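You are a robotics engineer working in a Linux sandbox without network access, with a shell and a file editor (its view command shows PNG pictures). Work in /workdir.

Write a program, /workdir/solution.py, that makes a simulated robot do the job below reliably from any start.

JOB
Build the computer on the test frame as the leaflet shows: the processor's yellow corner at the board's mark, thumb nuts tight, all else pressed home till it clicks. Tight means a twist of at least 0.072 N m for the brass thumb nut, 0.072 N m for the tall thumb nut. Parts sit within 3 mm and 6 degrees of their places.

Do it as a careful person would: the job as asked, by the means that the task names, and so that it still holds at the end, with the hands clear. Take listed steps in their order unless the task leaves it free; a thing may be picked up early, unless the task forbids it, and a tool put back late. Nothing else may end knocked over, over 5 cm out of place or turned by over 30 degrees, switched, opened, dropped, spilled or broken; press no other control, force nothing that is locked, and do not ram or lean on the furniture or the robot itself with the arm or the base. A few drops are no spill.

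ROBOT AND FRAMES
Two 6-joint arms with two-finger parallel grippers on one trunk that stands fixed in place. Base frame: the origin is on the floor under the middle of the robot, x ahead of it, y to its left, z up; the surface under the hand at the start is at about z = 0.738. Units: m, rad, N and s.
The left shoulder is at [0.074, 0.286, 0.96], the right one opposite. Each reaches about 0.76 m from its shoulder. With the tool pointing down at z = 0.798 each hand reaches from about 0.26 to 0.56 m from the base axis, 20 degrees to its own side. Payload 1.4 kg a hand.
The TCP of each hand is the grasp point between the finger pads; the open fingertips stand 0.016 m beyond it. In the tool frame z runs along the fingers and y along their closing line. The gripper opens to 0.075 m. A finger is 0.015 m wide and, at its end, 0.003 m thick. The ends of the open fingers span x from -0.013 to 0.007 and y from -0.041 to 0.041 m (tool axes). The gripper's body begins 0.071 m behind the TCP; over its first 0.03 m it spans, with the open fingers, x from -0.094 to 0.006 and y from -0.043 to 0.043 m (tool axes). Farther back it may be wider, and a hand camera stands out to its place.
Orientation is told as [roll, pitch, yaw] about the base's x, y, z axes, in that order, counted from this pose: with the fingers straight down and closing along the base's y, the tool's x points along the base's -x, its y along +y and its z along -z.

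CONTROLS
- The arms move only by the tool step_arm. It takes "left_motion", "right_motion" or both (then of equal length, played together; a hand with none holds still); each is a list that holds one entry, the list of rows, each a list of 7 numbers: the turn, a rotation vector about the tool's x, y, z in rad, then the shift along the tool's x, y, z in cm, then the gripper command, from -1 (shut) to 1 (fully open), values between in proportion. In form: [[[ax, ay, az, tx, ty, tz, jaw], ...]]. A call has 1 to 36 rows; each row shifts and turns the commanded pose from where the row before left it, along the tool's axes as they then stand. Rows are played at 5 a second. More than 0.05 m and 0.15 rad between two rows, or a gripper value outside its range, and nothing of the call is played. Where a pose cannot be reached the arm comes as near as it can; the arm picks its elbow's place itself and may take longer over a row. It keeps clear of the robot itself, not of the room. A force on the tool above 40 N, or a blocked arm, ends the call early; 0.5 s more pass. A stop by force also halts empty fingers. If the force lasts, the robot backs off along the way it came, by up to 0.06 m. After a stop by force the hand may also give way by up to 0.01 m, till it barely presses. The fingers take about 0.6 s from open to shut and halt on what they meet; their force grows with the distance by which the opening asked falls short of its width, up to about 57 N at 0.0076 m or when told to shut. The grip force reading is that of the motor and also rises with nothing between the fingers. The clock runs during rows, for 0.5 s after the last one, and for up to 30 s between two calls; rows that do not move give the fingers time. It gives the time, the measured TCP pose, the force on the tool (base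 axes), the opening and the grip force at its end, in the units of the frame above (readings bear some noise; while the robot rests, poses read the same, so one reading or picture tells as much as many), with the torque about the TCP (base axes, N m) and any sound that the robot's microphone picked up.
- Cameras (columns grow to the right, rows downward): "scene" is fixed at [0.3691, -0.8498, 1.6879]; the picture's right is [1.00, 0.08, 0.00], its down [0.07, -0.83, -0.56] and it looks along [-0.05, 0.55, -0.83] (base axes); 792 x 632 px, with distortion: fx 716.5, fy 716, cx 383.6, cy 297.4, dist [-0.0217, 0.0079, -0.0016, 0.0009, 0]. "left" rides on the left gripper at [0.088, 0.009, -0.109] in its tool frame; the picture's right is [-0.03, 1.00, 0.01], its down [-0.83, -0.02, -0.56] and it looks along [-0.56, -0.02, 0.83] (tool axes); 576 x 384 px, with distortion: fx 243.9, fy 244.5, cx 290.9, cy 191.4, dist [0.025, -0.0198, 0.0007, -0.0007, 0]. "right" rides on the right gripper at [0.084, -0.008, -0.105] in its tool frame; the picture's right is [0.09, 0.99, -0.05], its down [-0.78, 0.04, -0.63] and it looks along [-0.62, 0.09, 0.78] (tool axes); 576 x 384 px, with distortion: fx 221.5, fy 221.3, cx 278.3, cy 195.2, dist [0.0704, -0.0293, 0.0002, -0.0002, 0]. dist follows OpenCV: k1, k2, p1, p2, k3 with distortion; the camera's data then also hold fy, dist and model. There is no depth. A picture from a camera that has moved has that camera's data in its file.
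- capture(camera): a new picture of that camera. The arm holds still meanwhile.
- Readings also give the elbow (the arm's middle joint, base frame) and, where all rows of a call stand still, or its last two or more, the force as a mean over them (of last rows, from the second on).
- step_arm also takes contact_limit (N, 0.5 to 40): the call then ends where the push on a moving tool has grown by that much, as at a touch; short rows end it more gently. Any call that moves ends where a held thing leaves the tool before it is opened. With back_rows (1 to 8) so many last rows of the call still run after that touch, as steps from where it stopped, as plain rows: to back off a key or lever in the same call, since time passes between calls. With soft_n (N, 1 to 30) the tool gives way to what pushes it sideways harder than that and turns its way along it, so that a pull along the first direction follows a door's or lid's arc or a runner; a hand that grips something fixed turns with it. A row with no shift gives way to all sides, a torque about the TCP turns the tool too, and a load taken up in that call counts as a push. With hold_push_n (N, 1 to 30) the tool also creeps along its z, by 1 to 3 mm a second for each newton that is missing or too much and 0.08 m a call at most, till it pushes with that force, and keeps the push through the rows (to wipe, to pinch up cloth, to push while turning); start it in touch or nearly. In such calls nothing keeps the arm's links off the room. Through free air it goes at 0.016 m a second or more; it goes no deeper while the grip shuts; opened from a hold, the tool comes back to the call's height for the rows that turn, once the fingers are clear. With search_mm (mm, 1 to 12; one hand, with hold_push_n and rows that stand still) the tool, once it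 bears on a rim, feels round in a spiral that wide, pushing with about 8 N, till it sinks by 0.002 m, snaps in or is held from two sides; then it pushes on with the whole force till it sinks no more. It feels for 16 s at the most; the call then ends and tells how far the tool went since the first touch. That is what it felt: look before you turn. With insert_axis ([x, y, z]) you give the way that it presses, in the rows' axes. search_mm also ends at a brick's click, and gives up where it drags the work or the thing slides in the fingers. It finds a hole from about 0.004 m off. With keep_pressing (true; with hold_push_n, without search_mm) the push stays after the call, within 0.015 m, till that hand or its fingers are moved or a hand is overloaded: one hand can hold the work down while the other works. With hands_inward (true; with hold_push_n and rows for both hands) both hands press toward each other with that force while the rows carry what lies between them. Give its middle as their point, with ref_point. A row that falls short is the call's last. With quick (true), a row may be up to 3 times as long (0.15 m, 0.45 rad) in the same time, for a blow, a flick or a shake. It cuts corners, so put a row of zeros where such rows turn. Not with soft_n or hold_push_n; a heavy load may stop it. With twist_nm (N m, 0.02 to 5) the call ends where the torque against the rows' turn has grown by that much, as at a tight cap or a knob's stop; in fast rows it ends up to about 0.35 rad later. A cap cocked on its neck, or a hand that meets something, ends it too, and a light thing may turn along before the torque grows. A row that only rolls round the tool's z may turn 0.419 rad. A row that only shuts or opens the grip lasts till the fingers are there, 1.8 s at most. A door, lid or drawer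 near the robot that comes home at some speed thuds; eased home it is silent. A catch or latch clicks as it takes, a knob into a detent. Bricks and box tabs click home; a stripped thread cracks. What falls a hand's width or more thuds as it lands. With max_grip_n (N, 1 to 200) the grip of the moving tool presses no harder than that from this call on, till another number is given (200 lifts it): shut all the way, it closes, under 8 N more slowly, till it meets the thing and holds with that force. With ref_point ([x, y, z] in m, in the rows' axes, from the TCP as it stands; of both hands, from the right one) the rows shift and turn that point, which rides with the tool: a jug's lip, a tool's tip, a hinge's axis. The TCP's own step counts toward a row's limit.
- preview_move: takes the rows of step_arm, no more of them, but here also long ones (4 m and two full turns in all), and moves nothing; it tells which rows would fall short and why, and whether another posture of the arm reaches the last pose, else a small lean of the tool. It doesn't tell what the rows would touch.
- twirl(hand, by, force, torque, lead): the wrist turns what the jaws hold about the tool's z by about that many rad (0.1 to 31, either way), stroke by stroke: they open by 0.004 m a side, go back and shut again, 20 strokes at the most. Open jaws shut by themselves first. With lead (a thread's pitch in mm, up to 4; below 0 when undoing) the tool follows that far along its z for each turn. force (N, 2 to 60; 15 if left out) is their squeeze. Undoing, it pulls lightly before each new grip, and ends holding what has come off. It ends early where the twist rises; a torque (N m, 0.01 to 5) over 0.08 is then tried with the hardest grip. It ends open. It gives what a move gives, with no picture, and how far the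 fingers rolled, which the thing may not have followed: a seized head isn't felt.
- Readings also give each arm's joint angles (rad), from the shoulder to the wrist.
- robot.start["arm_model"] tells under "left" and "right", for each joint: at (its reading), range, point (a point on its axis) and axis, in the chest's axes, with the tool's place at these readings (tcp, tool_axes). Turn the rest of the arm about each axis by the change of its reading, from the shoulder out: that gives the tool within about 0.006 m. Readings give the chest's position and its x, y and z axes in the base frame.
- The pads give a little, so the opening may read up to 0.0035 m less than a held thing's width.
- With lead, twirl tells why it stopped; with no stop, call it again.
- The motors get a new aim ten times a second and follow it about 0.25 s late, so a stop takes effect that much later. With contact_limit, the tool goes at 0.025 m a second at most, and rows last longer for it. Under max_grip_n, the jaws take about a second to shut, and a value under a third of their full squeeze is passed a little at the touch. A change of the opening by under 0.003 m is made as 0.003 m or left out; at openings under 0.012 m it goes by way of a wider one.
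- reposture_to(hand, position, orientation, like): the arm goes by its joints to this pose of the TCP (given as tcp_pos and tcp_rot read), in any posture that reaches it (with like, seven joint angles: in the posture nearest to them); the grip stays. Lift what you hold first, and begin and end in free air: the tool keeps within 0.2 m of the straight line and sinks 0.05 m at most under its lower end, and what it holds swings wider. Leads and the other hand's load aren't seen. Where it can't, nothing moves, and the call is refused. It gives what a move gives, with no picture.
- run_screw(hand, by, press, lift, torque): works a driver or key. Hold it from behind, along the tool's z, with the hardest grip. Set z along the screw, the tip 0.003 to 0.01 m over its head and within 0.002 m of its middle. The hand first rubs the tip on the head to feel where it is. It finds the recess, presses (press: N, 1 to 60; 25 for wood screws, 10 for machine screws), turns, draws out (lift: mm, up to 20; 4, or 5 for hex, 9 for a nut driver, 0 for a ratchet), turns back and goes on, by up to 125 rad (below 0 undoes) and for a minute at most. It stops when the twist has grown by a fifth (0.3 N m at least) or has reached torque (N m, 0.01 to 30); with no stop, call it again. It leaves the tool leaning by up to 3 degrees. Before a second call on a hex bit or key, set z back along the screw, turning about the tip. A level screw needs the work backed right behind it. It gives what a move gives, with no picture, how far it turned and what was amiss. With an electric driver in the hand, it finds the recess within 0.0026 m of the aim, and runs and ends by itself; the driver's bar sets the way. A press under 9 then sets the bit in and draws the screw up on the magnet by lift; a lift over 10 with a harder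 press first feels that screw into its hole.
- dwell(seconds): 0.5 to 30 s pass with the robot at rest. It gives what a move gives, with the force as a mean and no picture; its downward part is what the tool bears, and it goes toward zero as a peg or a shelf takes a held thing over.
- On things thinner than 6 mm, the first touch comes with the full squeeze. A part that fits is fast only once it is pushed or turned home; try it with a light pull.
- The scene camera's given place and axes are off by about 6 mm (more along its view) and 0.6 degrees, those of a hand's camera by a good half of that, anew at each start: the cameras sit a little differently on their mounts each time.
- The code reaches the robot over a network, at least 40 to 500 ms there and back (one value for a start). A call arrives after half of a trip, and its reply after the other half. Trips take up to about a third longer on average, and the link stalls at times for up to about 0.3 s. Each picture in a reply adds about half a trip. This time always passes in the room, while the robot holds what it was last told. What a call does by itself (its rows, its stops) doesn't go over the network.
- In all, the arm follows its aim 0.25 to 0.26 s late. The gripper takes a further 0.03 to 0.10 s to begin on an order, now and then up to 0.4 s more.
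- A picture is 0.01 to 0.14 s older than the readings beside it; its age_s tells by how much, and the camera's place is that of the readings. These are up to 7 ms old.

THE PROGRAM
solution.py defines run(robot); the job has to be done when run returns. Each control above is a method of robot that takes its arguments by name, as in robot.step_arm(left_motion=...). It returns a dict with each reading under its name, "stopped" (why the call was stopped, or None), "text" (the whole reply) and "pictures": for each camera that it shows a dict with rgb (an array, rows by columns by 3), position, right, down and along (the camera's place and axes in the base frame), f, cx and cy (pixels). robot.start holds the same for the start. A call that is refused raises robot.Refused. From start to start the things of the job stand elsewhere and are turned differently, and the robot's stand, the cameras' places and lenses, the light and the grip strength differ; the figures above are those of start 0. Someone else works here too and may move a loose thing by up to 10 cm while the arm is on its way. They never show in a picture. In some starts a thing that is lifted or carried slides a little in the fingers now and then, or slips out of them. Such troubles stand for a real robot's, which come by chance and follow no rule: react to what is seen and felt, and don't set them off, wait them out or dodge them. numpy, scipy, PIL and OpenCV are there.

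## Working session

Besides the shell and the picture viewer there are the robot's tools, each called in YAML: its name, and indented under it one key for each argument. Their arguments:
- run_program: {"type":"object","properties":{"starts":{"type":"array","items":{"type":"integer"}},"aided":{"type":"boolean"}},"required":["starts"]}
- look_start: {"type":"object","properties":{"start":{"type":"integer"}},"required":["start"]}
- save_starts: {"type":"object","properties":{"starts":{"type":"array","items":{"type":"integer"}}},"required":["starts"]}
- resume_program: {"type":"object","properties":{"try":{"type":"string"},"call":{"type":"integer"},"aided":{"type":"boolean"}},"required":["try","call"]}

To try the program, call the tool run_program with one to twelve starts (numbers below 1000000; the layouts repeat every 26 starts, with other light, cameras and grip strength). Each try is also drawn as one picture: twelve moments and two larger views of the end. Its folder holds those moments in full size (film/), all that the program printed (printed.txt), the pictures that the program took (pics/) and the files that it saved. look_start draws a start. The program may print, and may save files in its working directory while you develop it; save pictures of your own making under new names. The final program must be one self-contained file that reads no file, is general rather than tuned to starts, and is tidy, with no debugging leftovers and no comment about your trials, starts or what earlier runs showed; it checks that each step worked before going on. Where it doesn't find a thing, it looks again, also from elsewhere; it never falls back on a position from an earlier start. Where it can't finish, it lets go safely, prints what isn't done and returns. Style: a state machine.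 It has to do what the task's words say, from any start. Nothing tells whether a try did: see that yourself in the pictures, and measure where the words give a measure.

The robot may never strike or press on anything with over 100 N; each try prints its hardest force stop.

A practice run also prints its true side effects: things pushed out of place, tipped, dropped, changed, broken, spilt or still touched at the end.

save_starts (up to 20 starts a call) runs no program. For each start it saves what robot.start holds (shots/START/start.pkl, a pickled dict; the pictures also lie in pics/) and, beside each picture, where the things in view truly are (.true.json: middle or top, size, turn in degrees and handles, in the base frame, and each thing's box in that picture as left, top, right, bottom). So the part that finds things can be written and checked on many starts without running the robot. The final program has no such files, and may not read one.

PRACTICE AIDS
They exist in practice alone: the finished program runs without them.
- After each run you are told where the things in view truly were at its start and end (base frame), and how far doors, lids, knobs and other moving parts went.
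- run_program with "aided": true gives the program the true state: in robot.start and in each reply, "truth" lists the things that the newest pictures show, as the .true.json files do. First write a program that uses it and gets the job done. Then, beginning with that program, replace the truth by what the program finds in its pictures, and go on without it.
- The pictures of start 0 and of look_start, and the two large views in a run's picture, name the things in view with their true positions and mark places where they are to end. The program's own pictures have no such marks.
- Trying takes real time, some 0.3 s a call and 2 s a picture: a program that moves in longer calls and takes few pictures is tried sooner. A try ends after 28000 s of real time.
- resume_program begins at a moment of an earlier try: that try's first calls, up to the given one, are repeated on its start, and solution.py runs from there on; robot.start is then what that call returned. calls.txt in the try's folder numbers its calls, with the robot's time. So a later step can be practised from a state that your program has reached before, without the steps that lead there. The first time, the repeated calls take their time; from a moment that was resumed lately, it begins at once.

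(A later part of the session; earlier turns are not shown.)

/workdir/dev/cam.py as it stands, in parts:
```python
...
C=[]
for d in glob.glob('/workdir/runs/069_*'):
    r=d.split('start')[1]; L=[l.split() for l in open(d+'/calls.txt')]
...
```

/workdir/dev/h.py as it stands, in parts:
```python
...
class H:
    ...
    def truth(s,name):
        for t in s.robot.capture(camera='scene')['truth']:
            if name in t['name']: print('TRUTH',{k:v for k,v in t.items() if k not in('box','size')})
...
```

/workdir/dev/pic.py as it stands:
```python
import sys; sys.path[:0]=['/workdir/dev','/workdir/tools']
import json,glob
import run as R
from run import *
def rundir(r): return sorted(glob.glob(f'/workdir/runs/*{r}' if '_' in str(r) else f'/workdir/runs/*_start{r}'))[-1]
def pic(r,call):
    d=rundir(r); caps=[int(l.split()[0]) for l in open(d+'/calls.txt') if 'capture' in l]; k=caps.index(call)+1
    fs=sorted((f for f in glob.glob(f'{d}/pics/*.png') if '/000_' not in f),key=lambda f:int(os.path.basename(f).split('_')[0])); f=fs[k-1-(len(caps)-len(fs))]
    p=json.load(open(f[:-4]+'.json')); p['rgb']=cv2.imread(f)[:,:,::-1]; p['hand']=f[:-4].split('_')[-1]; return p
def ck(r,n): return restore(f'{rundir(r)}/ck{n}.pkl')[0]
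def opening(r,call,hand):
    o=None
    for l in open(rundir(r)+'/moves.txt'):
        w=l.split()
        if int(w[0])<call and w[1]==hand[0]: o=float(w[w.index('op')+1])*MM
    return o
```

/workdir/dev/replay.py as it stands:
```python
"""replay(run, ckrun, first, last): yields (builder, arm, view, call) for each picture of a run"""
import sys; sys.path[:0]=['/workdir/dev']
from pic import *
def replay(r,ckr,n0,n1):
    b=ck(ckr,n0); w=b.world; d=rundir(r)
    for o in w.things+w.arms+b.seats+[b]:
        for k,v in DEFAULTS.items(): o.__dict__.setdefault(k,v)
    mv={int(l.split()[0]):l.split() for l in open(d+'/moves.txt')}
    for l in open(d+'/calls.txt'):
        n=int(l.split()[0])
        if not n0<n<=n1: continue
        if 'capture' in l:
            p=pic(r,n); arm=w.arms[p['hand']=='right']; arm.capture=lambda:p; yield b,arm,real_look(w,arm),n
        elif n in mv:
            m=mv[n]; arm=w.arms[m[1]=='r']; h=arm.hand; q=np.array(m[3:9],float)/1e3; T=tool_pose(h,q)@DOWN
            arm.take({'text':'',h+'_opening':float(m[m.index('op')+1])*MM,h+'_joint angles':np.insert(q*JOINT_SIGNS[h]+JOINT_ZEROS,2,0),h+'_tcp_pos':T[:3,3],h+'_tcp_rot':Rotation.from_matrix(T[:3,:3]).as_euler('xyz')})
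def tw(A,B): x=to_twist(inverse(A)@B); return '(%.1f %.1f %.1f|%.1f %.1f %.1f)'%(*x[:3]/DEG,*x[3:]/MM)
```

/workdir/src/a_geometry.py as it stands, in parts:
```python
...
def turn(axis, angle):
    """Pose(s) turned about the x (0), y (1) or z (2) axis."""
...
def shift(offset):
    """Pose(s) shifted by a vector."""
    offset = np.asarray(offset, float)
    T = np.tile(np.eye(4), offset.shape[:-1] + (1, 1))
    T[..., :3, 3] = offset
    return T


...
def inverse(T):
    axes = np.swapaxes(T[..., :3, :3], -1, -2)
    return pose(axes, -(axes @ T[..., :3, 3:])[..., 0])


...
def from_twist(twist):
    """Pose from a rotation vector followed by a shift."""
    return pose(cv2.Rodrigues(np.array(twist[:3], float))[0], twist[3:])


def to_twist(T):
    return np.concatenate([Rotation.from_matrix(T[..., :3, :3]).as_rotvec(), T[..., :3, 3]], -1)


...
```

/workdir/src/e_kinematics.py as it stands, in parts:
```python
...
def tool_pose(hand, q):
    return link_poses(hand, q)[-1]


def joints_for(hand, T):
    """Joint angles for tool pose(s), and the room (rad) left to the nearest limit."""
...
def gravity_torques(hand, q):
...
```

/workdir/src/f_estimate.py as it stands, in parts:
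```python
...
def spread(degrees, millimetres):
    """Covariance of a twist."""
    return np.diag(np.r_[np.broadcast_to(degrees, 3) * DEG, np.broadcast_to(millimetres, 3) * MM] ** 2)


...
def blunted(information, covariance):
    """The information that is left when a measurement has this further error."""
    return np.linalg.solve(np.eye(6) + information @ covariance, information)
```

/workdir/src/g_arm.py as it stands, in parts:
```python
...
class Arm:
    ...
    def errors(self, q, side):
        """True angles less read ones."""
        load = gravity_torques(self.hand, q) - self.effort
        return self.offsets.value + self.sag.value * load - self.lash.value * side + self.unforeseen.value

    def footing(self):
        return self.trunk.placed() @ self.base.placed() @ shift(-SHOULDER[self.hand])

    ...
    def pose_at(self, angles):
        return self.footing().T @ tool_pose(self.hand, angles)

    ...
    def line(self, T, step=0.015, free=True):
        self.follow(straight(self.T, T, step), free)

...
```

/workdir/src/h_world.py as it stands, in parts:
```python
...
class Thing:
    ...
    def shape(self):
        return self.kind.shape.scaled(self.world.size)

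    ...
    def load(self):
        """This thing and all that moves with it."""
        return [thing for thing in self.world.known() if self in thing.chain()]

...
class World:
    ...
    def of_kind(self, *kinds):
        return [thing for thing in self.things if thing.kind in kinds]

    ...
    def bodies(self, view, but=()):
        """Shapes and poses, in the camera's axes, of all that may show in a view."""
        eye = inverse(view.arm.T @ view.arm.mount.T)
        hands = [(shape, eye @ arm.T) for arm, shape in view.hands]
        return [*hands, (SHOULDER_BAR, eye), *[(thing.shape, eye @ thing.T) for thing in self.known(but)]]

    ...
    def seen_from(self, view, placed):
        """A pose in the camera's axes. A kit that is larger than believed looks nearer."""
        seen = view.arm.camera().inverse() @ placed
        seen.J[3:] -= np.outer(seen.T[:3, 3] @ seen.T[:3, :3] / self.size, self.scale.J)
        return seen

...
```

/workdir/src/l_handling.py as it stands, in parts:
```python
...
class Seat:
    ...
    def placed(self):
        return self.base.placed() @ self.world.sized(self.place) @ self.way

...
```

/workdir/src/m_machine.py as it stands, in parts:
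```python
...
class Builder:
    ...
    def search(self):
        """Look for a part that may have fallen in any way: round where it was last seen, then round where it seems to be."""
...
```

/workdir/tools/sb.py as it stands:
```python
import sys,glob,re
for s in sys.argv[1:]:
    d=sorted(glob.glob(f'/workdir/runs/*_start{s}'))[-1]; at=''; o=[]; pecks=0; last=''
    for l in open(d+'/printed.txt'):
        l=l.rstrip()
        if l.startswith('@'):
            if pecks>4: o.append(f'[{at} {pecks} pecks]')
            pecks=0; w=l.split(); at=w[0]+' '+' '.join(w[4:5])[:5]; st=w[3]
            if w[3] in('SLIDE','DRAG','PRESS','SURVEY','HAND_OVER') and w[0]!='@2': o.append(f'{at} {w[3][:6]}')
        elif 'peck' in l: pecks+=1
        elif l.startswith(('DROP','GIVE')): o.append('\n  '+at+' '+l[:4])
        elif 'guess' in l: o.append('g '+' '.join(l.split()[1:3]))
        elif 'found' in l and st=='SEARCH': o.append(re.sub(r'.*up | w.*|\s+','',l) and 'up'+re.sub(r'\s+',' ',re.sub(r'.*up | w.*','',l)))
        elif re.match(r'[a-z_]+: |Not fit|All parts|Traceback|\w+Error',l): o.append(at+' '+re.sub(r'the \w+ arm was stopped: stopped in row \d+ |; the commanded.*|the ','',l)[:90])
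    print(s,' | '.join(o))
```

```bash
cd /workdir && ls runs/071* runs/070_start487 | grep -v '^o[0-9]' | head -80 | tr '\n' ' '; grep -c . runs/071*/truth.txt; head -c 600 runs/071*/truth.txt; echo; cat runs/071*/printed.txt | head -70 | cut -c1-200; python tools/sb.py 487 461
```

```text
runs/070_start487: calls.txt ck.txt ck1012.pkl ck1016.pkl ck1037.pkl ck1049.pkl ck1066.pkl ck1082.pkl ck1083.pkl ck109.pkl ck122.pkl ck123.pkl ck1254.pkl ck1260.pkl ck1261.pkl ck127.pkl ck1289.pkl ck1295.pkl ck1296.pkl ck1321.pkl ck1327.pkl ck1328.pkl ck1361.pkl ck1366.pkl ck1367.pkl ck1402.pkl ck1408.pkl ck1409.pkl ck141.pkl ck1438.pkl ck1444.pkl ck1445.pkl ck1472.pkl ck1478.pkl ck1479.pkl ck1511.pkl ck1517.pkl ck187.pkl ck188.pkl ck2.pkl ck284.pkl ck285.pkl ck291.pkl ck303.pkl ck313.pkl ck325.pkl ck448.pkl ck454.pkl ck489.pkl ck494.pkl ck495.pkl ck557.pkl ck562.pkl ck563.pkl ck620.pkl ck625.pkl ck626.pkl ck673.pkl ck678.pkl ck679.pkl ck70.pkl ck778.pkl ck779.pkl ck785.pkl ck796.pkl ck805.pkl ck817.pkl ck83.pkl ck833.pkl ck834.pkl ck89.pkl ck97.pkl ck979.pkl ck980.pkl ck984.pkl film film.png moves.txt pics 17
458 [["test frame", [0.517, 0.052, 0.76], -84.0, 0], ["mainboard", [0.516, 0.053, 0.782], -84.0, 0], ["processor", [0.406, -0.364, 0.755], -152.0, 0], ["heat sink", [0.449, -0.167, 0.759], -175.0, 0], ["brass thumb nut", [0.433, 0.12, 0.778], -84.0, 0], ["brass thumb nut", [0.449, -0.031, 0.782], 163.0, 0], ["brass thumb nut", [0.425, 0.223, 0.748], 157.0, 90], ["brass thumb nut", [0.406, 0.356, 0.748], 95.0, 90], ["storage module", [0.34, -0.128, 0.749], 145.0, 0], ["tall thumb nut", [0.457, 0.283, 0.748], -129.0, 88], ["tall thumb nut", [0.437, -0.256, 0.748], -52.0, 88], ["cooling fan", [0.
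resume (np.float64(0.09000000000000119), '/workdir/runs/070_start487/ck454.pkl', 454)
right 20.0 190.0
 350 believed [-0.3  0.   1.1] seen [-12.5  -3.8  -0.8] ['mainb q67 s688', 'test  q68 s8'] unf [-0.1  1.9  1.5  0.7 -0.4 -0.2] off [  23.    1.    4. -106.   19.   -3.] [  85.6   -1.7 -109.4]
 302 believed [ 0.2 -1.1  2.9] seen [12.2  3.7  4.2] ['mainb q68 s228', 'test  q73 s31'] unf [-0.1 -0.8 -0.9 -0.5 -0.  -0. ] off [  21.    1.    5. -106.   19.   -3.] [  85.5   -1.7 -109.4]
 255 believed [ 1.8 -0.7  2.5] seen [ 2.4 -1.   2.6] ['mainb q69 s2', 'test  q74 s6'] unf [ 0.4 -0.7 -0.8 -0.4  0.  -0.1] off [  21.    1.    5. -106.   19.   -3.] [  85.5   -1.7 -109.4]
 208 believed [1.3 0.1 1.6] seen [0.6 0.3 2. ] ['mainb q67 s6', 'test  q76 s14'] unf [-1.  -1.1 -0.8 -0.4  0.3 -0.4] off [  20.    1.    5. -106.   19.   -2.] [  85.5   -1.7 -109.4]
 160 believed [2.9 1.5 1. ] seen [-3.2 -2.1 -0.6] ['mainb q72 s330', 'test  q79 s6'] unf [-0.6  1.3  1.3  0.7  0.6  0.1] off [  19.    1.    5. -106.   19.   -2.] [  85.5   -1.7 -109.4]
 208 believed [ 1.  -1.6  3.5] seen [7.4 2.4 4.4] ['mainb q65 s168', 'test  q74 s6'] unf [-0.  -0.6 -0.7 -0.5  0.2  0. ] off [  20.    1.    5. -107.   19.   -3.] [  85.5   -1.7 -109.4]
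 255 believed [2.4 0.5 1.5] seen [ 3.1 -0.2  2.1] ['mainb q69 s6', 'test  q74 s7'] unf [ 0.9 -1.  -1.1 -0.9 -0.3  0.2] off [  20.    1.    5. -107.   19.   -2.] [  85.5   -1.7 -109.4]
 302 believed [1.6 0.4 0.9] seen [-1.5 -0.7  0.4] ['mainb q69 s20', 'test  q74 s26'] unf [-2.  -0.  -0.2 -0.5 -0.3 -0.2] off [  21.    1.    5. -107.   19.   -2.] [  85.5   -1.7 -109.4]
 350 believed [2.7 1.1 0.7] seen [-6.1 -2.4 -1. ] ['mainb q69 s439', 'test  q69 s8'] unf [-1.6  1.7  1.4  0.4 -0.2 -0.1] off [  21.    1.    5. -107.   19.   -2.] [  85.5   -1.7 -109.4]
 302 believed [ 0.4 -1.   2.8] seen [10.8  4.2  3.7] ['mainb q68 s265', 'test  q71 s4'] unf [-0.1 -0.6 -0.6 -0.1 -0.  -0. ] off [  20.    1.    5. -107.   19.   -2.] [  85.5   -1.7 -109.4]
 255 believed [ 0.6 -0.3  2.8] seen [ 1.6 -0.6  3.2] ['mainb q69 s4', 'test  q74 s13'] unf [ 0.9 -0.8 -0.7 -0.1  0.1  0. ] off [  21.    2.    5. -107.   19.   -2.] [  85.5   -1.7 -109.5]
 208 believed [0.3 0.4 1.5] seen [-0.5  0.5  1.9] ['mainb q69 s6', 'test  q75 s13'] unf [-0.8 -1.2 -0.9 -0.4  0.2  0. ] off [  20.    1.    5. -107.   19.   -1.] [  85.5   -1.7 -109.5]
 160 believed [2.6 0.5 1.3] seen [-4.1 -3.3 -0.3] ['mainb q71 s344', 'test  q76 s3'] unf [-0.4  1.3  1.3  0.7  0.3  0.1] off [  20.    1.    5. -108.   19.   -1.] [  85.5   -1.6 -109.5]
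 208 believed [-0.8 -1.5  2.5] seen [4.5 3.  3.4] ['mainb q65 s179', 'test  q72 s14'] unf [ 0.1 -0.6 -0.7 -0.3  0.1  0.1] off [  21.    2.    5. -108.   19.   -1.] [  85.5   -1.7 -109.5]
 255 believed [2.2 0.3 0.6] seen [ 4.7 -0.9  1.2] ['mainb q70 s10', 'test  q74 s10'] unf [ 2.5 -1.  -1.  -0.7  0.1 -0.1] off [  22.    2.    5. -108.   19.   -1.] [  85.5   -1.7 -109.5]
 302 believed [0.3 0.9 1.2] seen [-2.2 -0.4  0.9] ['mainb q71 s17', 'test  q75 s12'] unf [-1.3 -0.3 -0.4 -0.8 -0.3 -0.1] off [  22.    2.    5. -108.   19.   -1.] [  85.5   -1.6 -109.5]
 350 believed [1.9 1.2 1.1] seen [-6.  -1.7 -0.7] ['mainb q68 s392', 'test  q74 s13'] unf [-1.   1.6  1.3  0.2 -0.2 -0.1] off [  22.    2.    5. -108.   19.   -1.] [  85.5   -1.6 -109.5]
END @490 t762 real34 MB121 


















































487 
461 @286 brass insert: brass thumb nut does not go into its seat | [@286 brass 28 pecks] | [@393 brass 14 pecks] | @448 brass tighten: (right hand): held thing left tool | @777 mainb SLIDE | @842 brass tighten: jaws missed brass thumb nut | @1084 proce PRESS | @1196 tall tighten: jaws missed tall thumb nut | @1244 tall tighten: jaws missed tall thumb nut | @1285 tall tighten: jaws missed tall thumb nut | @1322 tall tighten: jaws missed tall thumb nut | @1376 tall tighten: jaws missed tall thumb nut | @1420 tall tighten: jaws missed tall thumb nut | @1463 tall tighten: jaws missed tall thumb nut | @1825 fan insert: (right hand): arm was blocked (hand on something outside) | [@1825 fan 5 pecks] | @1875 fan PRESS | @1961 memor take: memory module lies otherwise than was thought | @1983 memor HAND_O | @2007 memor HAND_O | [@2083 boot 5 pecks] | @2125 boot check: boot stick does not sit on its seat | g 1.10 1.08 | up[-0. 0.9 -0.3] | @2169 boot HAND_O | @2244 netwo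 HAND_O | @2279 mainb SLIDE | @2302 mainb All parts are fitted.
```

```bash
cd /workdir && cat > /tmp/cal.py <<'E'
import sys; sys.path[:0]=['/workdir/dev']
from replay import *
r,hand=sys.argv[1],sys.argv[2]; lo,hi=int(sys.argv[3]),int(sys.argv[4])
d=rundir(r); cks=sorted(int(l.split()[0]) for l in open(d+'/ck.txt'))
TR={int(l.split()[0]):json.loads(l.split(' ',1)[1]) for l in open(d+'/truth.txt')}
out=[]
for a,b_ in zip(cks,cks[1:]):
    if not lo<=a<hi: continue
    for b,arm,view,n in replay(r,r,a,b_):
        if arm.hand!=hand: continue
        w=b.world; t=w.of_kind(BOARD)[0]
        if not t.found or isinstance(t.parent,Arm): continue
        if out and abs(out[-1]['q']-arm.q).max()<.03: continue
        tr=[x for x in TR.get(n,[]) if x[0]=='mainboard']
        if not tr: continue
        seen=w.seen_from(view,t.placed()); fit=search(view,t.shape,seen.T,spread(2,7),w.bodies(view,[t]))
        if fit.quality<.6 or fit.length<200: continue
        out.append(dict(n=n,q=arm.q,side=arm.side,pose=fit.pose,info=fit.information,truth=tr[0],size=w.size,quality=fit.quality,T=t.T))
        last=dict(foot=arm.footing().T,mount=arm.mount.T,off=arm.offsets.value,sag=arm.sag.value,lash=arm.lash.value)
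pickle.dump((out,last),open(f'/tmp/cal_{r}_{hand}.pkl','wb')); print(len(out))
E
(time python /tmp/cal.py 070_start487 right 70 1500) 2>&1 | tail -5 & (time python /tmp/cal.py 069_start461 right 70 1500) 2>&1 | tail -5; wait
```

```text
81

real	0m18.984s
user	0m17.374s
sys	0m0.427s
82

real	0m33.652s
user	0m31.700s
sys	0m0.379s
```

```bash
cd /workdir && cat > /tmp/cal2.py <<'E'
import sys; sys.path[:0]=['/workdir/dev']
from replay import *
from scipy.optimize import least_squares
import matplotlib
E
python -c "import matplotlib" 2>&1 | tail -1
cat > /tmp/cal2.py <<'E'
import sys; sys.path[:0]=['/workdir/dev']
from replay import *
r,hand=sys.argv[1],sys.argv[2]
out,L=pickle.load(open(f'/tmp/cal_{r}_{hand}.pkl','rb'))
N=len(out); Q=np.array([o['q'] for o in out]); G=np.array([gravity_torques(hand,q) for q in Q]); S=np.array([o['side'] for o in out])
B=[]
for o in out:
    yaw=o['truth'][2]*DEG; by=np.arctan2(o['T'][1,0],o['T'][0,0]); k=round((by-yaw)/(np.pi/2))
    B.append(shift(o['truth'][1])@turn(2,yaw+k*np.pi/2))
B=np.array(B); rel=np.median([to_twist(inverse(b)@o['T']) for b,o in zip(B,out)],0); B=B@from_twist(rel)
free=[int(a) for a in sys.argv[3].split(',')]
sig=np.r_[[.02]*3,[.005]*3,[.01]*3,[.005]*3,[.01]*3,[.004]*3,[.05]*6,[0.0001,.001,.001,.003,.003,.0001]]
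per=np.r_[Arm.UNFORESEEN,0.005,.0004,.0004]; per[free]=.03
sig=np.r_[sig,np.tile(per,N)]
def res(x,i):
    u=x[30+9*i:39+9*i]
    true=Q[i]+L['off']+x[18:24]+(L['sag']+x[24:30])*G[i]-L['lash']*S[i]+u[:6]
    cam=shift((0,0,.9))@from_twist(x[:6])@shift((0,0,-.9))@L['foot']@tool_pose(hand,true)@L['mount']@from_twist(x[6:12])
    return to_twist(inverse(inverse(cam)@B[i]@from_twist(x[12:18]+np.r_[0,0,u[6:],0]))@out[i]['pose'])
x=np.zeros(len(sig))
for it in range(4):
    H=np.diag(sig**-2.); g=-x/sig**2; c=0
    for i in range(N):
        idx=np.r_[0:30,30+9*i:39+9*i]; e=res(x,i); J=np.array([(res(x+1e-6*(np.arange(len(x))==k),i)-e)/1e-6 for k in idx]).T; W=out[i]['info']/4
        H[np.ix_(idx,idx)]+=J.T@W@J; g[idx]-=J.T@W@e; c+=e@W@e
    x+=np.linalg.solve(H,g)
print('chi/N %.1f prior %.1f'%(c/N,((x/sig)**2).sum()/N),'off',((L['off']+x[18:24])*1e3).round(),'sag',((L['sag']+x[24:30])*1e3).round(1))
U=x[30:].reshape(N,9); im=np.full((300*len(free),1200,3),255,np.uint8)
for row,j in enumerate(free):
    for col,X in enumerate((G[:,j],Q[:,j],np.arange(N))):
        xs=(X-X.min())/max(np.ptp(X),1e-6)*360+20+400*col; x0=int(-X.min()/max(np.ptp(X),1e-6)*360+20+400*col)
        if col==0: cv2.line(im,(x0,300*row),(x0,300*row+300),(200,200,200))
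        cv2.line(im,(400*col,300*row+150),(400*col+390,300*row+150),(200,200,200)); cv2.putText(im,'j%d %s %.2f..%.2f (+-50mrad)'%(j,('load','q','n')[col],X.min(),X.max()),(400*col+5,300*row+15),0,.5,(0,0,0))
        for a,y,s in zip(xs,U[:,j],S[:,j]): cv2.circle(im,(int(a),int(300*row+150-y*3000)),3,(255,0,0) if s>0 else (0,0,255),-1)
cv2.imwrite(f'/tmp/c_{r[-3:]}{hand[0]}.png',im)
E
python /tmp/cal2.py 070_start487 right 3,4 & python /tmp/cal2.py 069_start461 right 3,4; wait; python -c "
import cv2,numpy as np
cv2.imwrite('v/a.png',np.vstack([cv2.imread('/tmp/c_487r.png'),cv2.imread('/tmp/c_461r.png')]))"
```

```text
ModuleNotFoundError: No module named 'matplotlib'
chi/N 4.3 prior 9.0 off [  41.  -44.   50. -158.   29.   -9.] sag [ 0.   2.9 -2.6  4.   4.8  0. ]
chi/N 5.2 prior 8.6 off [  14.   18.   61. -146.    9.   -5.] sag [ 0.   1.  -5.1  4.2  9.8  0. ]
```

View /workdir/v/a.png

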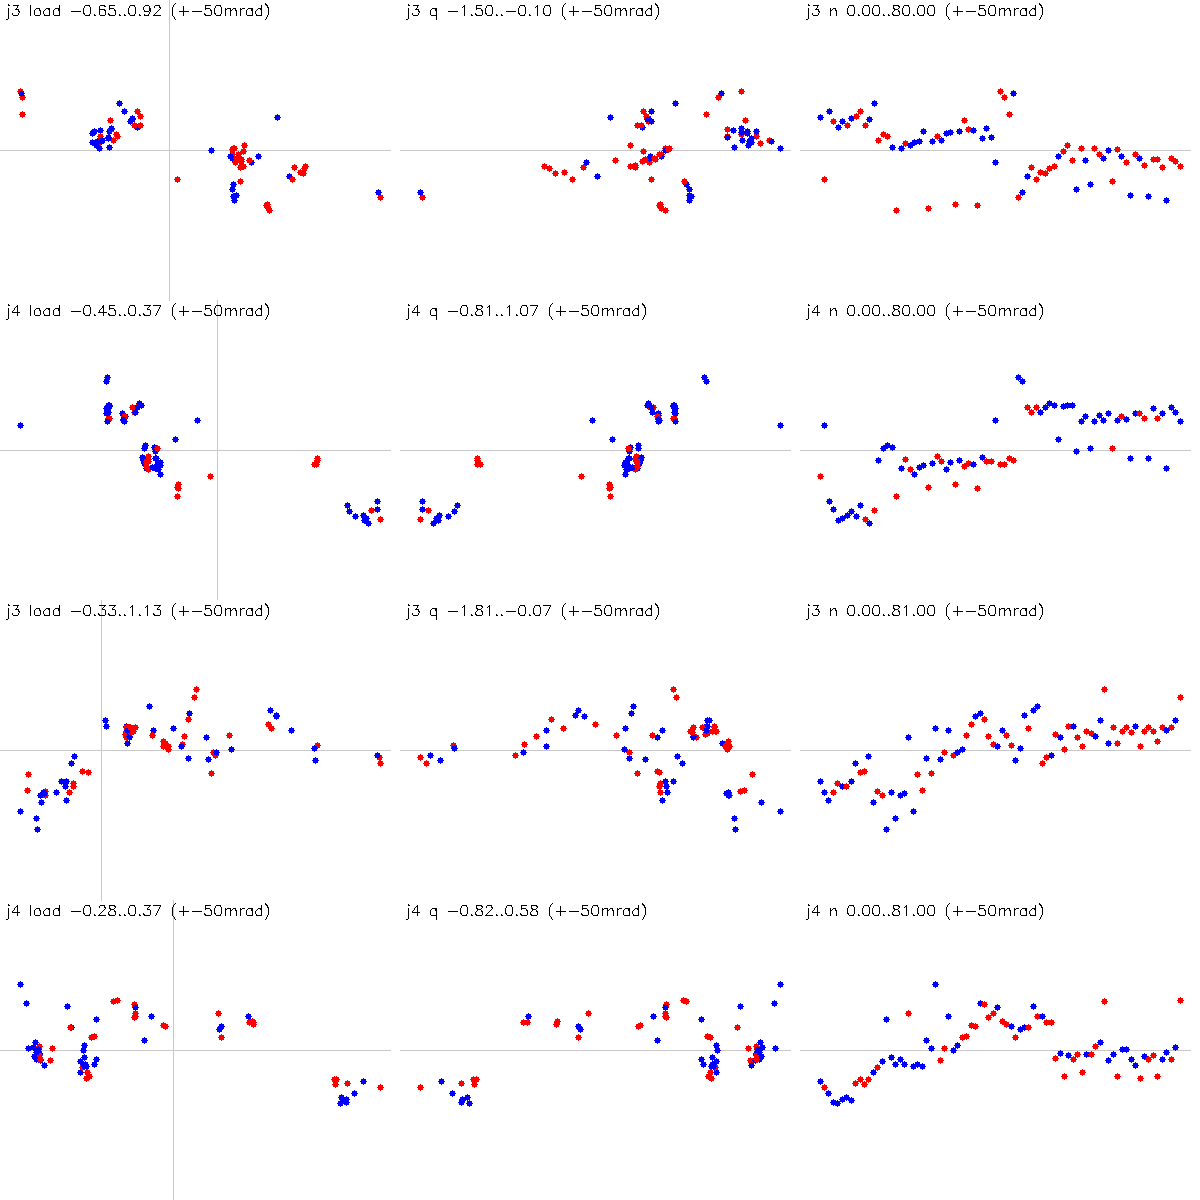

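```bash
cd /workdir && cat > /tmp/cal3.py <<'E'
import sys; sys.path[:0]=['/workdir/dev']
from replay import *
r,hand=sys.argv[1],sys.argv[2]
out,L=pickle.load(open(f'/tmp/cal_{r}_{hand}.pkl','rb'))
N=len(out); Q=np.array([o['q'] for o in out]); G=np.array([gravity_torques(hand,q) for q in Q]); S=np.array([o['side'] for o in out])
B=[]
for o in out:
    yaw=o['truth'][2]*DEG; by=np.arctan2(o['T'][1,0],o['T'][0,0]); k=round((by-yaw)/(np.pi/2))
    B.append(shift(o['truth'][1])@turn(2,yaw+k*np.pi/2))
B=np.array(B); rel=np.median([to_twist(inverse(b)@o['T']) for b,o in zip(B,out)],0); B=B@from_twist(rel)
F=np.array([o['pose'] for o in out]); sz=np.array([o['size'] for o in out]); F[:,:3,3]*=(sz[-1]/sz)[:,None]
P={}
def add(n,s):
    for i,v in enumerate(np.atleast_1d(s)): P[n,i]=v
add('foot',[.02]*3+[.005]*3); add('mount',[.01]*3+[.005]*3); add('board',[.01]*3+[.004]*3); add('off',[.03]*6); add('sag',[1e-5,.0005,.0005,.002,.003,1e-5]); add('scale',.01)
nb=len(P)
add('u',np.r_[Arm.UNFORESEEN,.005,.0004,.0004]); nu=len(P)
for n in 'gain','sq','play','lash','sag2','s2','c2': add(n,[.05]*6)
for k in range(7): add(f'link{k}',[.1]*3+[.02]*3)
keys=list(P); sig=np.array(list(P.values())); I={n:[i for i,k in enumerate(keys) if k[0]==n] for n,_ in keys}
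def res(x):
    v=lambda n:x[I[n]]
    true=Q+L['off']+v('off')+(L['sag']+v('sag')+v('sag2'))*G-(L['lash']+v('lash'))*S+v('u')[:6]+v('gain')*(Q-Q.mean(0))+v('sq')*(Q-Q.mean(0))**2+v('play')*np.tanh(G/.05)+v('s2')*np.sin(3*Q)+v('c2')*np.cos(3*Q)
    T=shift(SHOULDER[hand])
    for k in range(6): T=T@shift(LINKS[k])@from_twist(v(f'link{k}'))@turn(AXES[k],true[:,k])
    cam=shift((0,0,.9))@from_twist(v('foot'))@shift((0,0,-.9))@L['foot']@T@WRIST_TO_TOOL@L['mount']@from_twist(v('mount')+v('link6'))
    f=F.copy(); f[:,:3,3]*=1+v('scale')
    return to_twist(inverse(inverse(cam)@B@from_twist(v('board')+np.r_[0,0,v('u')[6:],0]))@f)
x=np.zeros(len(sig)); act=list(range(nb))
def lin():
    e=res(x); J=np.stack([(res(x+1e-6*np.eye(len(x))[k])-e)/1e-6 for k in range(len(x))],-1)
    W=np.array([blunted(o['info']/4,j[:,nb:nu]@np.diag(sig[nb:nu]**2)@j[:,nb:nu].T) for o,j in zip(out,J)])
    c=np.einsum('ni,nij,nj->n',e,W,e); W=W/(1+c/max(60,3*np.median(c)))[:,None,None]
    return c,np.einsum('nia,nij,njb->ab',J,W,J,optimize=True)+np.diag(sig**-2.),-np.einsum('nia,nij,nj->a',J,W,e)-x/sig**2
print(r,hand,N,'as believed: median chi %.0f'%np.median(lin()[0]),'off',(L['off']*1e3).round())
for step in range(5):
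    for it in range(4):
        c,H,g=lin(); x[act]+=np.linalg.solve(H[np.ix_(act,act)],g[act])
    c,H,g=lin()
    gains=sorted(((g[act+[k]]@np.linalg.solve(H[np.ix_(act+[k],act+[k])],g[act+[k]]),k) for k in range(nu,len(x)) if k not in act),reverse=True)
    print('  chi med %.1f mean %.1f'%(np.median(c),c.mean()),'off',((L['off']+x[I['off']])*1e3).round(),*['%s%d=%.0f'%(*keys[k],x[k]*1e3) for k in act[nb:]],'| next',*['%s%d:%.0f'%(*keys[k],a) for a,k in gains[:4]])
    if not step: print('    ',*['%s %s'%(n,(x[I[n]]*1e3).round(1)) for n in('foot','mount','board','sag','scale')])
    act.append(gains[0][1])
E
python /tmp/cal3.py 070_start487 right; python /tmp/cal3.py 069_start461 right
```

```text
070_start487 right 81 as believed: median chi 50 off [  26.    1.    6. -112.   19.    1.]
  chi med 11.2 mean 17.9 off [  26.   19.   70. -182.   16.   -4.] | next s20:211 link33:184 sq0:181 link35:166
     foot [  6.3   4.2   9.9   4.6 -12.3   6.1] mount [ 1.8 -5.2 -3.1 -1.1  5.6 -2.2] board [ 4.6  9.7  6.7 11.1  1.8 -3.9] sag [  0.   -1.2  -0.6  -5.7 -11.6   0. ] scale [-22.5]
  chi med 8.7 mean 13.1 off [  50.  -16.   96. -189.   24.    0.] s20=-26 | next link35:104 gain2:95 link33:94 c22:90
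  chi med 7.1 mean 11.9 off [ 37. -20. -29. -54.  24.   0.] s20=-23 link35=-34 | next link20:81 link22:67 gain2:54 c22:51
  chi med 6.2 mean 10.1 off [ 48. -41. -40. -40.  15.   2.] s20=-23 link35=-35 link20=18 | next c22:90 gain2:78 link25:60 link30:49
  chi med 5.7 mean 9.0 off [ 38. -53.  32. -80.  14.   6.] s20=-20 link35=-27 link20=21 c22=-9 | next link30:35 link10:22 gain5:21 sq0:19
069_start461 right 82 as believed: median chi 98 off [  14.   12.    3. -114.   18.   -2.]
  chi med 15.1 mean 27.8 off [  16.   26.   47. -155.    9.   -8.] | next link20:150 gain2:122 link33:94 link35:84
     foot [ 8.6 15.3  7.3  2.9 -7.9  9.5] mount [ 1.  -1.5  0.1 -0.3  4.3 -5.8] board [-17.8  -4.9  -0.1  10.4  -6.2  -6.1] sag [ 0.  -0.3 -0.8 -1.7 -4.8  0. ] scale [-11.8]
  chi med 11.3 mean 25.5 off [  25.    6.   48. -148.   -3.   -4.] link20=18 | next gain2:134 link33:96 link35:84 s22:68
  chi med 8.8 mean 20.9 off [  18.   27.   83. -164.   -1.   -0.] link20=19 gain2=-22 | next gain3:89 sag21:69 link10:60 sq1:47
  chi med 8.0 mean 18.6 off [  14.    5.  103. -155.   -1.   -1.] link20=19 gain2=-39 gain3=-25 | next link10:81 sag21:79 c21:52 gain5:50
  chi med 8.5 mean 16.3 off [  20.   10.   94. -149.   17.   -4.] link20=25 gain2=-39 gain3=-28 link10=-25 | next sag21:73 sag23:61 s20:41 c21:40
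```

```bash
cd /workdir && cat > /tmp/offs.py <<'E'
import sys; sys.path[:0]=['/workdir/dev']
from pic import *
rows=[]
for d in sorted(glob.glob('/workdir/runs/070_*'))+sorted(glob.glob('/workdir/runs/069_*')):
    r=d.split('/')[-1]; n=max(int(l.split()[0]) for l in open(d+'/ck.txt')); w=ck(r,n).world
    for a in w.arms:
        T=shift((.42,.1*np.sign(SHOULDER[a.hand][1]),.79))@DOWN; q=joints_for(a.hand,T)[0]; a.effort=0*q
        X=a.pose_at(q+a.errors(q,0*q))
        rows.append((a.offsets.value[3],'%s %s off %s d %s rot %s base %s'%(r[-3:],a.hand[0],(a.offsets.value*1e3).round(),((X-T)[:3,3]*1e3).round(),(to_twist(inverse(T)@X)[:3]/DEG).round(1),(to_twist(shift(-SHOULDER[a.hand])@a.footing().T@shift(SHOULDER[a.hand]))*1e3).round())))
for r in sorted(rows): print(r[1].replace('. ',' ').replace('  ',' ').replace('  ',' '))
E
python /tmp/offs.py; python /tmp/cal.py 070_start494 right 70 1500 & python /tmp/cal.py 070_start480 left 70 1500; wait; python /tmp/cal3.py 070_start494 right; python /tmp/cal3.py 070_start480 left
```

```text
461 r off [ 14 11 6 -116 18 -4.] d [12 14 -7.] rot [-3.1 -4.5 -0.6] base [ -1 -10 0 -5 -3 3.]
487 r off [ 25 -1 6 -111 19 2.] d [13 20 -6.] rot [-3 -4.4 -1.7] base [-5 -8 0 -0 -2 2.]
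496 r off [ 34 12 -1 -78 -11 -56.] d [ 8 19 -1.] rot [-0.8 -4.5 1.2] base [ -2 -25 0 -3 -1 2.]
444 r off [ 34 8 -0 -78 -11 -54.] d [ 8 19 -1.] rot [-0.7 -4.5 1.2] base [ -5 -24 0 -3 -0 3.]
462 r off [ 22 5 11 -64 -9 40.] d [ 5 10 -1.] rot [-0.4 -3.1 -3.6] base [ -3 -13 0 -2 2 4.]
501 r off [ 7 -11 6 -61 26 50.] d [ 9 11 0.] rot [-2.6 -2.5 -3.3] base [-1 -5 -0 0 2 1.]
488 r off [ 20 3 7 -59 -9 36.] d [ 5 9 -0.] rot [-0.4 -3.1 -3.2] base [ -2 -14 0 -3 1 3.]
475 r off [ 5 2 -12 -57 25 52.] d [10 10 -0.] rot [-2.6 -2.7 -3.3] base [-1 -8 0 -2 0 1.]
486 l off [-29 -1 3 -51 1 -40.] d [ -0 -14 3.] rot [ 1.1 -2.5 4 ] base [-3 -6 -0 -4 -0 5.]
460 l off [-31 1 1 -50 1 -37.] d [ -1 -15 3.] rot [ 1.1 -2.5 4 ] base [-3 -7 -0 -4 -0 5.]
461 l off [ 9 10 4 -46 24 22.] d [14 5 -5.] rot [-0.6 -2.8 -1.8] base [ 1 -16 0 1 2 -1.]
487 l off [ 15 12 2 -45 24 19.] d [13 8 -4.] rot [-0.6 -2.8 -2 ] base [ -0 -18 0 -0 3 -1.]
498 l off [ 7 5 -5 -28 -52 -49.] d [ 4 -6 1.] rot [ 3.1 -0.3 2.5] base [ 1 -10 0 -0 -0 1.]
451 l off [-21 -3 -7 -28 -30 -22.] d [ -1 -13 2.] rot [ 1.9 -0.9 2.5] base [ 6 -3 -0 -2 1 3.]
446 l off [ 10 2 -4 -27 -52 -51.] d [ 5 -4 1.] rot [ 3.1 -0.3 2.4] base [ 1 -9 0 -0 0 1.]
477 l off [-19 -6 -7 -25 -31 -18.] d [ -1 -13 4.] rot [ 2 -1 2.2] base [ 5 -6 -0 -2 0 3.]
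475 l off [ 12 8 1 -21 4 -43.] d [ 8 6 -1.] rot [-0.3 -1.2 1.7] base [ 1 -18 0 0 -1 0.]
501 l off [ 15 3 0 -16 3 -41.] d [ 6 7 -1.] rot [-0.2 -1.2 1.5] base [ 1 -17 0 -1 -1 -1.]
498 r off [ 1 11 -10 -8 -32 1.] d [ 5 -4 -1.] rot [ 1.7 -1.5 -0.1] base [ 0 -15 -0 -1 0 -0.]
446 r off [ 3 16 -18 -4 -30 5.] d [ 6 -3 -0.] rot [ 1.7 -1.6 -0.4] base [ -2 -18 -0 -1 -0 -0.]
494 r off [ 17 -0 -2 1 -13 57.] d [-5 2 2.] rot [ 0.9 -0.5 -4.2] base [ 2 -11 0 -4 1 1.]
480 l off [ -5 10 -4 2 -16 20.] d [-3 -2 1.] rot [ 0.4 0.3 -0.9] base [ -1 -18 -0 -2 1 1.]
454 l off [ -5 1 2 3 -15 24.] d [-3 -2 2.] rot [ 0.3 0.3 -1.1] base [ 1 -15 -0 -1 1 1.]
482 l off [-20 -0 0 7 42 -7.] d [-3 -2 2.] rot [-2.5 -1.1 1.5] base [ -3 -15 -0 -1 -3 0.]
496 l off [ 32 3 0 7 -15 -20.] d [ 4 15 1.] rot [ 0.1 0.5 -0.7] base [ 2 -19 0 1 2 -1.]
456 l off [-17 1 -3 8 41 -7.] d [-3 -2 2.] rot [-2.4 -1 1.4] base [ -1 -13 -0 -2 -3 1.]
444 l off [ 33 0 4 9 -16 -21.] d [ 4 15 1.] rot [ 0.1 0.5 -0.7] base [ 2 -20 0 0 2 -1.]
445 r off [-2 -0 0 12 30 -8.] d [-5 -2 1.] rot [-0.8 1.2 0.6] base [ -3 -11 -0 -1 -3 0.]
490 r off [18 1 0 14 -4 24.] d [-9 2 2.] rot [ 0.8 0.6 -2.4] base [ 1 -14 0 -3 -0 2.]
464 r off [21 3 0 17 -3 23.] d [-9 5 3.] rot [ 0.9 0.5 -2.6] base [ 1 -16 0 -2 1 2.]
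480 r off [ -9 -1 7 17 0 -19.] d [-5 -9 1.] rot [0.9 0.9 1.6] base [ -0 -17 -0 -1 -2 0.]
462 l off [15 8 -1 17 25 18.] d [ 2 11 -1.] rot [-2 0 -1.9] base [ -2 -18 0 0 -0 -2.]
454 r off [-10 5 5 19 0 -20.] d [-4 -8 1.] rot [1 0.9 1.7] base [ -1 -18 -0 -1 -2 1.]
488 l off [12 0 4 19 25 16.] d [2 9 0.] rot [-2 0.1 -1.6] base [ -2 -16 0 2 -1 -2.]
445 l off [ 9 -6 4 21 -19 24.] d [-5 5 1.] rot [ 0 1.6 -2 ] base [ 1 -5 0 -0 2 1.]
482 r off [ -4 3 4 26 -25 57.] d [-4 -9 1.] rot [ 2.4 0.7 -3.1] base [ 0 -19 0 -0 3 1.]
456 r off [ -3 7 -0 29 -24 57.] d [-3 -9 2.] rot [ 2.4 0.8 -3.1] base [ 1 -20 0 -0 3 1.]
494 l off [ 21 12 -0 42 -20 18.] d [-7 10 3.] rot [-0.9 2.5 -2.3] base [ 5 -23 0 0 -1 1.]
493 l off [ 9 6 2 57 -28 7.] d [-13 9 4.] rot [-0.7 3.2 -1 ] base [ 4 -25 0 -2 2 -1.]
467 l off [ 8 -7 13 57 -28 5.] d [-14 8 4.] rot [-0.7 3.3 -0.8] base [ 4 -23 0 -1 1 -1.]
493 r off [-10 6 -10 61 23 25.] d [-12 -10 4.] rot [ 0.6 3.5 -0.8] base [ -1 -13 0 -1 -2 2.]
451 r off [-30 -13 -3 61 1 20.] d [ -3 -19 3.] rot [1.2 2.8 0.6] base [ 2 -4 -0 2 -2 -2.]
486 r off [-47 -4 -3 61 46 93.] d [ -3 -21 2.] rot [-0.7 3.8 -2.5] base [ -4 -14 -0 3 1 -3.]
477 r off [-32 -21 3 62 1 22.] d [ -4 -19 4.] rot [1.2 2.7 0.6] base [ 1 -4 -0 2 -1 -2.]
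460 r off [-48 -8 0 63 46 87.] d [ -4 -21 3.] rot [-0.7 3.9 -2.2] base [ -3 -14 -0 2 1 -3.]
467 r off [-9 9 -8 65 24 30.] d [-13 -10 5.] rot [ 0.7 3.7 -1.1] base [ -1 -13 -0 -1 -2 2.]
490 l off [ 6 -2 2 73 26 -42.] d [-12 14 3.] rot [-3.3 2.9 2.1] base [ -4 -18 -0 0 -2 -1.]
464 l off [ 10 -5 3 74 25 -43.] d [-12 17 4.] rot [-3.3 2.9 1.9] base [ -2 -19 0 -1 -1 -1.]
53
66
070_start494 right 66 as believed: median chi 6 off [ 17.  -0.  -2.   1. -13.  57.]
  chi med 4.4 mean 6.5 off [ -0.  -1.  -1.  -0. -13.  56.] | next s21:12 sq1:8 sq4:7 s24:7
     foot [-0.2  1.   6.9  2.1  4.6  0.8] mount [ 0.4 -0.5 -0.2 -0.   0.1 -0.1] board [  1.7  -3.1 -14.   -5.3  -1.4  -0.5] sag [ 0.   0.1  0.6 -2.3  0.9  0. ] scale [0.2]
  chi med 4.3 mean 6.3 off [ -0.  -6.  -1.   0. -13.  56.] s21=3 | next sq3:11 c23:5 lash2:5 sq4:5
  chi med 4.6 mean 6.1 off [ -0.  -7.  -0.   2. -13.  56.] s21=4 sq3=-4 | next lash2:6 sq4:5 s24:5 link22:4
  chi med 4.3 mean 6.0 off [ -0.  -7.  -0.   1. -13.  56.] s21=4 sq3=-4 lash2=1 | next lash3:9 sq4:5 link22:5 s24:5
  chi med 4.6 mean 5.8 off [  0.  -8.  -1.   2. -13.  56.] s21=4 sq3=-4 lash2=1 lash3=1 | next link22:6 sq4:5 s24:5 link10:3
070_start480 left 53 as believed: median chi 10 off [ -5.   9.  -4.   2. -16.  19.]
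  chi med 3.1 mean 34.1 off [  9.   6.  -3.   4. -15.  19.] | next play4:5 gain3:5 s24:4 gain2:3
     foot [-0.7 -3.4 -1.1  1.5 -0.2 -0.8] mount [ 1.3 -0.2 -0.2 -0.   0.3  0.2] board [-0.2  1.8  7.6 -3.1  5.9  0.5] sag [ 0.   0.2  0.1 -2.3  2.8  0. ] scale [-2.5]
  chi med 3.1 mean 34.3 off [  9.   7.  -3.   4. -15.  19.] play4=2 | next gain3:5 link51:4 link53:4 link43:4
  chi med 3.2 mean 34.1 off [  9.  10.  -2.   1. -15.  19.] play4=2 gain3=4 | next link51:4 link25:4 link24:3 link14:3
  chi med 2.9 mean 33.4 off [  9.  12.  -1.   3. -15.  19.] play4=2 gain3=4 link51=-3 | next link25:5 link24:4 link34:4 link44:4
  chi med 2.7 mean 33.0 off [  5.  14.  -2.   5. -15.  19.] play4=2 gain3=4 link51=-4 link25=2 | next lash1:3 link34:3 link44:3 link24:3
```

```bash
cd /workdir && cat > /tmp/cal4.py <<'E'
import sys; sys.path[:0]=['/workdir/dev']
from replay import *
r,hand=sys.argv[1],sys.argv[2]
out,L=pickle.load(open(f'/tmp/cal_{r}_{hand}.pkl','rb'))
N=len(out); Q=np.array([o['q'] for o in out])
B=[]
for o in out:
    yaw=o['truth'][2]*DEG; by=np.arctan2(o['T'][1,0],o['T'][0,0]); k=round((by-yaw)/(np.pi/2))
    B.append(shift(o['truth'][1])@turn(2,yaw+k*np.pi/2)@shift(-BOARD.shape.middle*o['size']))
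seen=[]
f=lambda v:' '.join('%4d'%x for x in np.round(v))
for o,b in zip(out,B):
    q=o['q']
    if any(abs(q-s).max()<.2 for s in seen): continue
    seen.append(q); T=inverse(L['foot'])@b@inverse(o['pose'])@inverse(L['mount']); R=tool_pose(hand,q)
    print('%4d q'%o['n'],f(q*100),'| err',f((joints_for(hand,T)[0]-q)*1e3),'| d',f((T-R)[:3,3]@turn(2,q[0])[:3,:3]*1e3),'| rot',f(to_twist(T@inverse(R))[:3]@turn(2,q[0])[:3,:3]*1e3),'| pitch',f([q[1:4].sum()*100]))
E
python /tmp/cal4.py 070_start487 right; python /tmp/cal4.py 069_start461 right
```

```text
  89 q   66   77  -31  -76    3  167 | err   18  -70  124 -137   19   -5 | d    2   13    5 | rot   20  -82   19 | pitch  -30
 156 q   38  106  -48  -60  107  166 | err   -1  -66  159 -207   17  -24 | d    3    1   -3 | rot   18  -93  -11 | pitch   -3
 327 q   92  105  -32  -60  -79  153 | err   40  -40  106 -117   23  -54 | d   -3   20  -10 | rot   21  -88   -1 | pitch   14
 457 q   54  105  -75  -14   33  176 | err   -3  -66  163 -190   21  -10 | d   11    2  -11 | rot   19  -90  -15 | pitch   16
 494 q   53   86  -60  -55   18 -111 | err   10  -60  138 -161   15   -2 | d    6    7   -2 | rot   15  -82   12 | pitch  -28
 635 q   60  101  -54  -31   33  180 | err    9  -69  158 -187   20  -14 | d    7    7   -8 | rot   18  -93   -7 | pitch   16
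 779 q   64   74  -11  -85    9   25 | err   34  -62  121 -148    6  -28 | d    2   17   -1 | rot   15  -87    9 | pitch  -23
1053 q  108  101  -31  -25  -49   91 | err   42  -34   99 -140   34  -43 | d    2   21  -18 | rot   18  -95   -6 | pitch   44
1068 q   25   89   -8 -149   68   58 | err   10  -68  149 -177   14   -2 | d   -7    7    9 | rot   12  -95   18 | pitch  -68
1085 q   31  100  -54  -81   41   71 | err   -3  -52  133 -165   21    2 | d    7    1   -2 | rot   18  -85    6 | pitch  -35
1235 q   34   95  -33 -102   38   61 | err    9  -64  148 -174   14   -5 | d    1    7    1 | rot   15  -88   11 | pitch  -40
1260 q   46   71  -36  -61   20 -105 | err   18  -77  150 -164   14  -15 | d    1   11    0 | rot   19  -88    8 | pitch  -25
1263 q   29  101  -60  -63   52  100 | err    2  -67  164 -189   16  -13 | d    6    4   -5 | rot   19  -86   -5 | pitch  -22
1295 q   44   83  -55  -45   29  -77 | err    0  -65  154 -179   29   -4 | d    6    5   -6 | rot   29  -89    2 | pitch  -18
 288 q   90  104  -34  -58  -74  156 | err   30  -29   96 -129   21  -47 | d    0   16  -12 | rot   20  -93   -7 | pitch   11
 451 q   54  105  -74  -16   34  174 | err   -3  -39  123 -173   19  -15 | d   13    2  -14 | rot   17  -84  -18 | pitch   16
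 499 q   56  101  -53  -32   28  170 | err    4  -43  126 -177   22  -23 | d   10    5  -13 | rot   20  -87  -21 | pitch   16
 571 q   64   62  -23  -66  -16 -194 | err   23  -40   86 -115   15  -29 | d    6   14    2 | rot   24  -74    1 | pitch  -27
 597 q   60   75  -18  -79   11   37 | err   25  -48  107 -138    9  -15 | d    4   13   -4 | rot   13  -78   12 | pitch  -22
 846 q   28  103  -57  -76   56   89 | err   -5  -37  119 -166   16  -11 | d    8    0   -6 | rot   17  -78   -8 | pitch  -30
 872 q   21   69   -7  -81   58 -147 | err    6  -50  112 -142   20    1 | d   -3    5    0 | rot   19  -81   12 | pitch  -20
1060 q   40   72   -3 -120    9   16 | err   19  -55  122 -155    4  -20 | d    0   11    2 | rot   15  -85    5 | pitch  -51
1064 q  -27   44   61 -134   34   68 | err  -22  -49  106 -145   24   11 | d   -1   -4    0 | rot   18  -92   -4 | pitch  -30
1076 q   55  103  -56  -82   31   61 | err    3  -42  124 -169    9  -19 | d    8    4   -5 | rot   16  -81  -10 | pitch  -34
1086 q   61   92  -40  -96    4    9 | err   16  -51  128 -161    6  -21 | d    5   10   -2 | rot   16  -83    0 | pitch  -44
1107 q   53   83  -28  -79   56  161 | err   19  -58  140 -183   14  -32 | d    3   12   -1 | rot   22  -84   -3 | pitch  -24
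1109 q   49   35   60 -117   14   46 | err   34  -45   80 -124    7  -38 | d    3   14   -1 | rot   18  -83    0 | pitch  -22
1123 q   54   94  -44  -64  -28  -86 | err    9  -50  127 -156   17  -25 | d    6    8   -7 | rot   22  -85  -12 | pitch  -13
1139 q   38   42   64 -164  -20  -24 | err   23  -47   93 -129    4  -23 | d   -1   11    6 | rot   18  -88    8 | pitch  -59
1156 q   52   88  -30 -106   42   58 | err   12  -53  130 -166    3  -22 | d    2    8    0 | rot   13  -79   -4 | pitch  -48
1169 q   14   62    3  -77   14   61 | err   11  -65  122 -149   13   -9 | d    2    7   -3 | rot   14  -90    4 | pitch  -12
1187 q   66   58   37 -178  -40  -30 | err   29  -36   86 -130   -4  -20 | d    0   14    8 | rot   13  -87   14 | pitch  -82
1203 q   48   97  -60  -43   49  125 | err    6  -36  108 -158    7  -22 | d   11    4   -9 | rot    9  -75  -13 | pitch   -6
1243 q   37   92  -77  -32   30  -69 | err   -5  -32  106 -150   16   -9 | d   13    0   -9 | rot   17  -74  -10 | pitch  -18
1321 q   39   70  -36  -58   22  -97 | err   15  -44   94 -121   12  -13 | d    5   10   -1 | rot   16  -68    7 | pitch  -25
```

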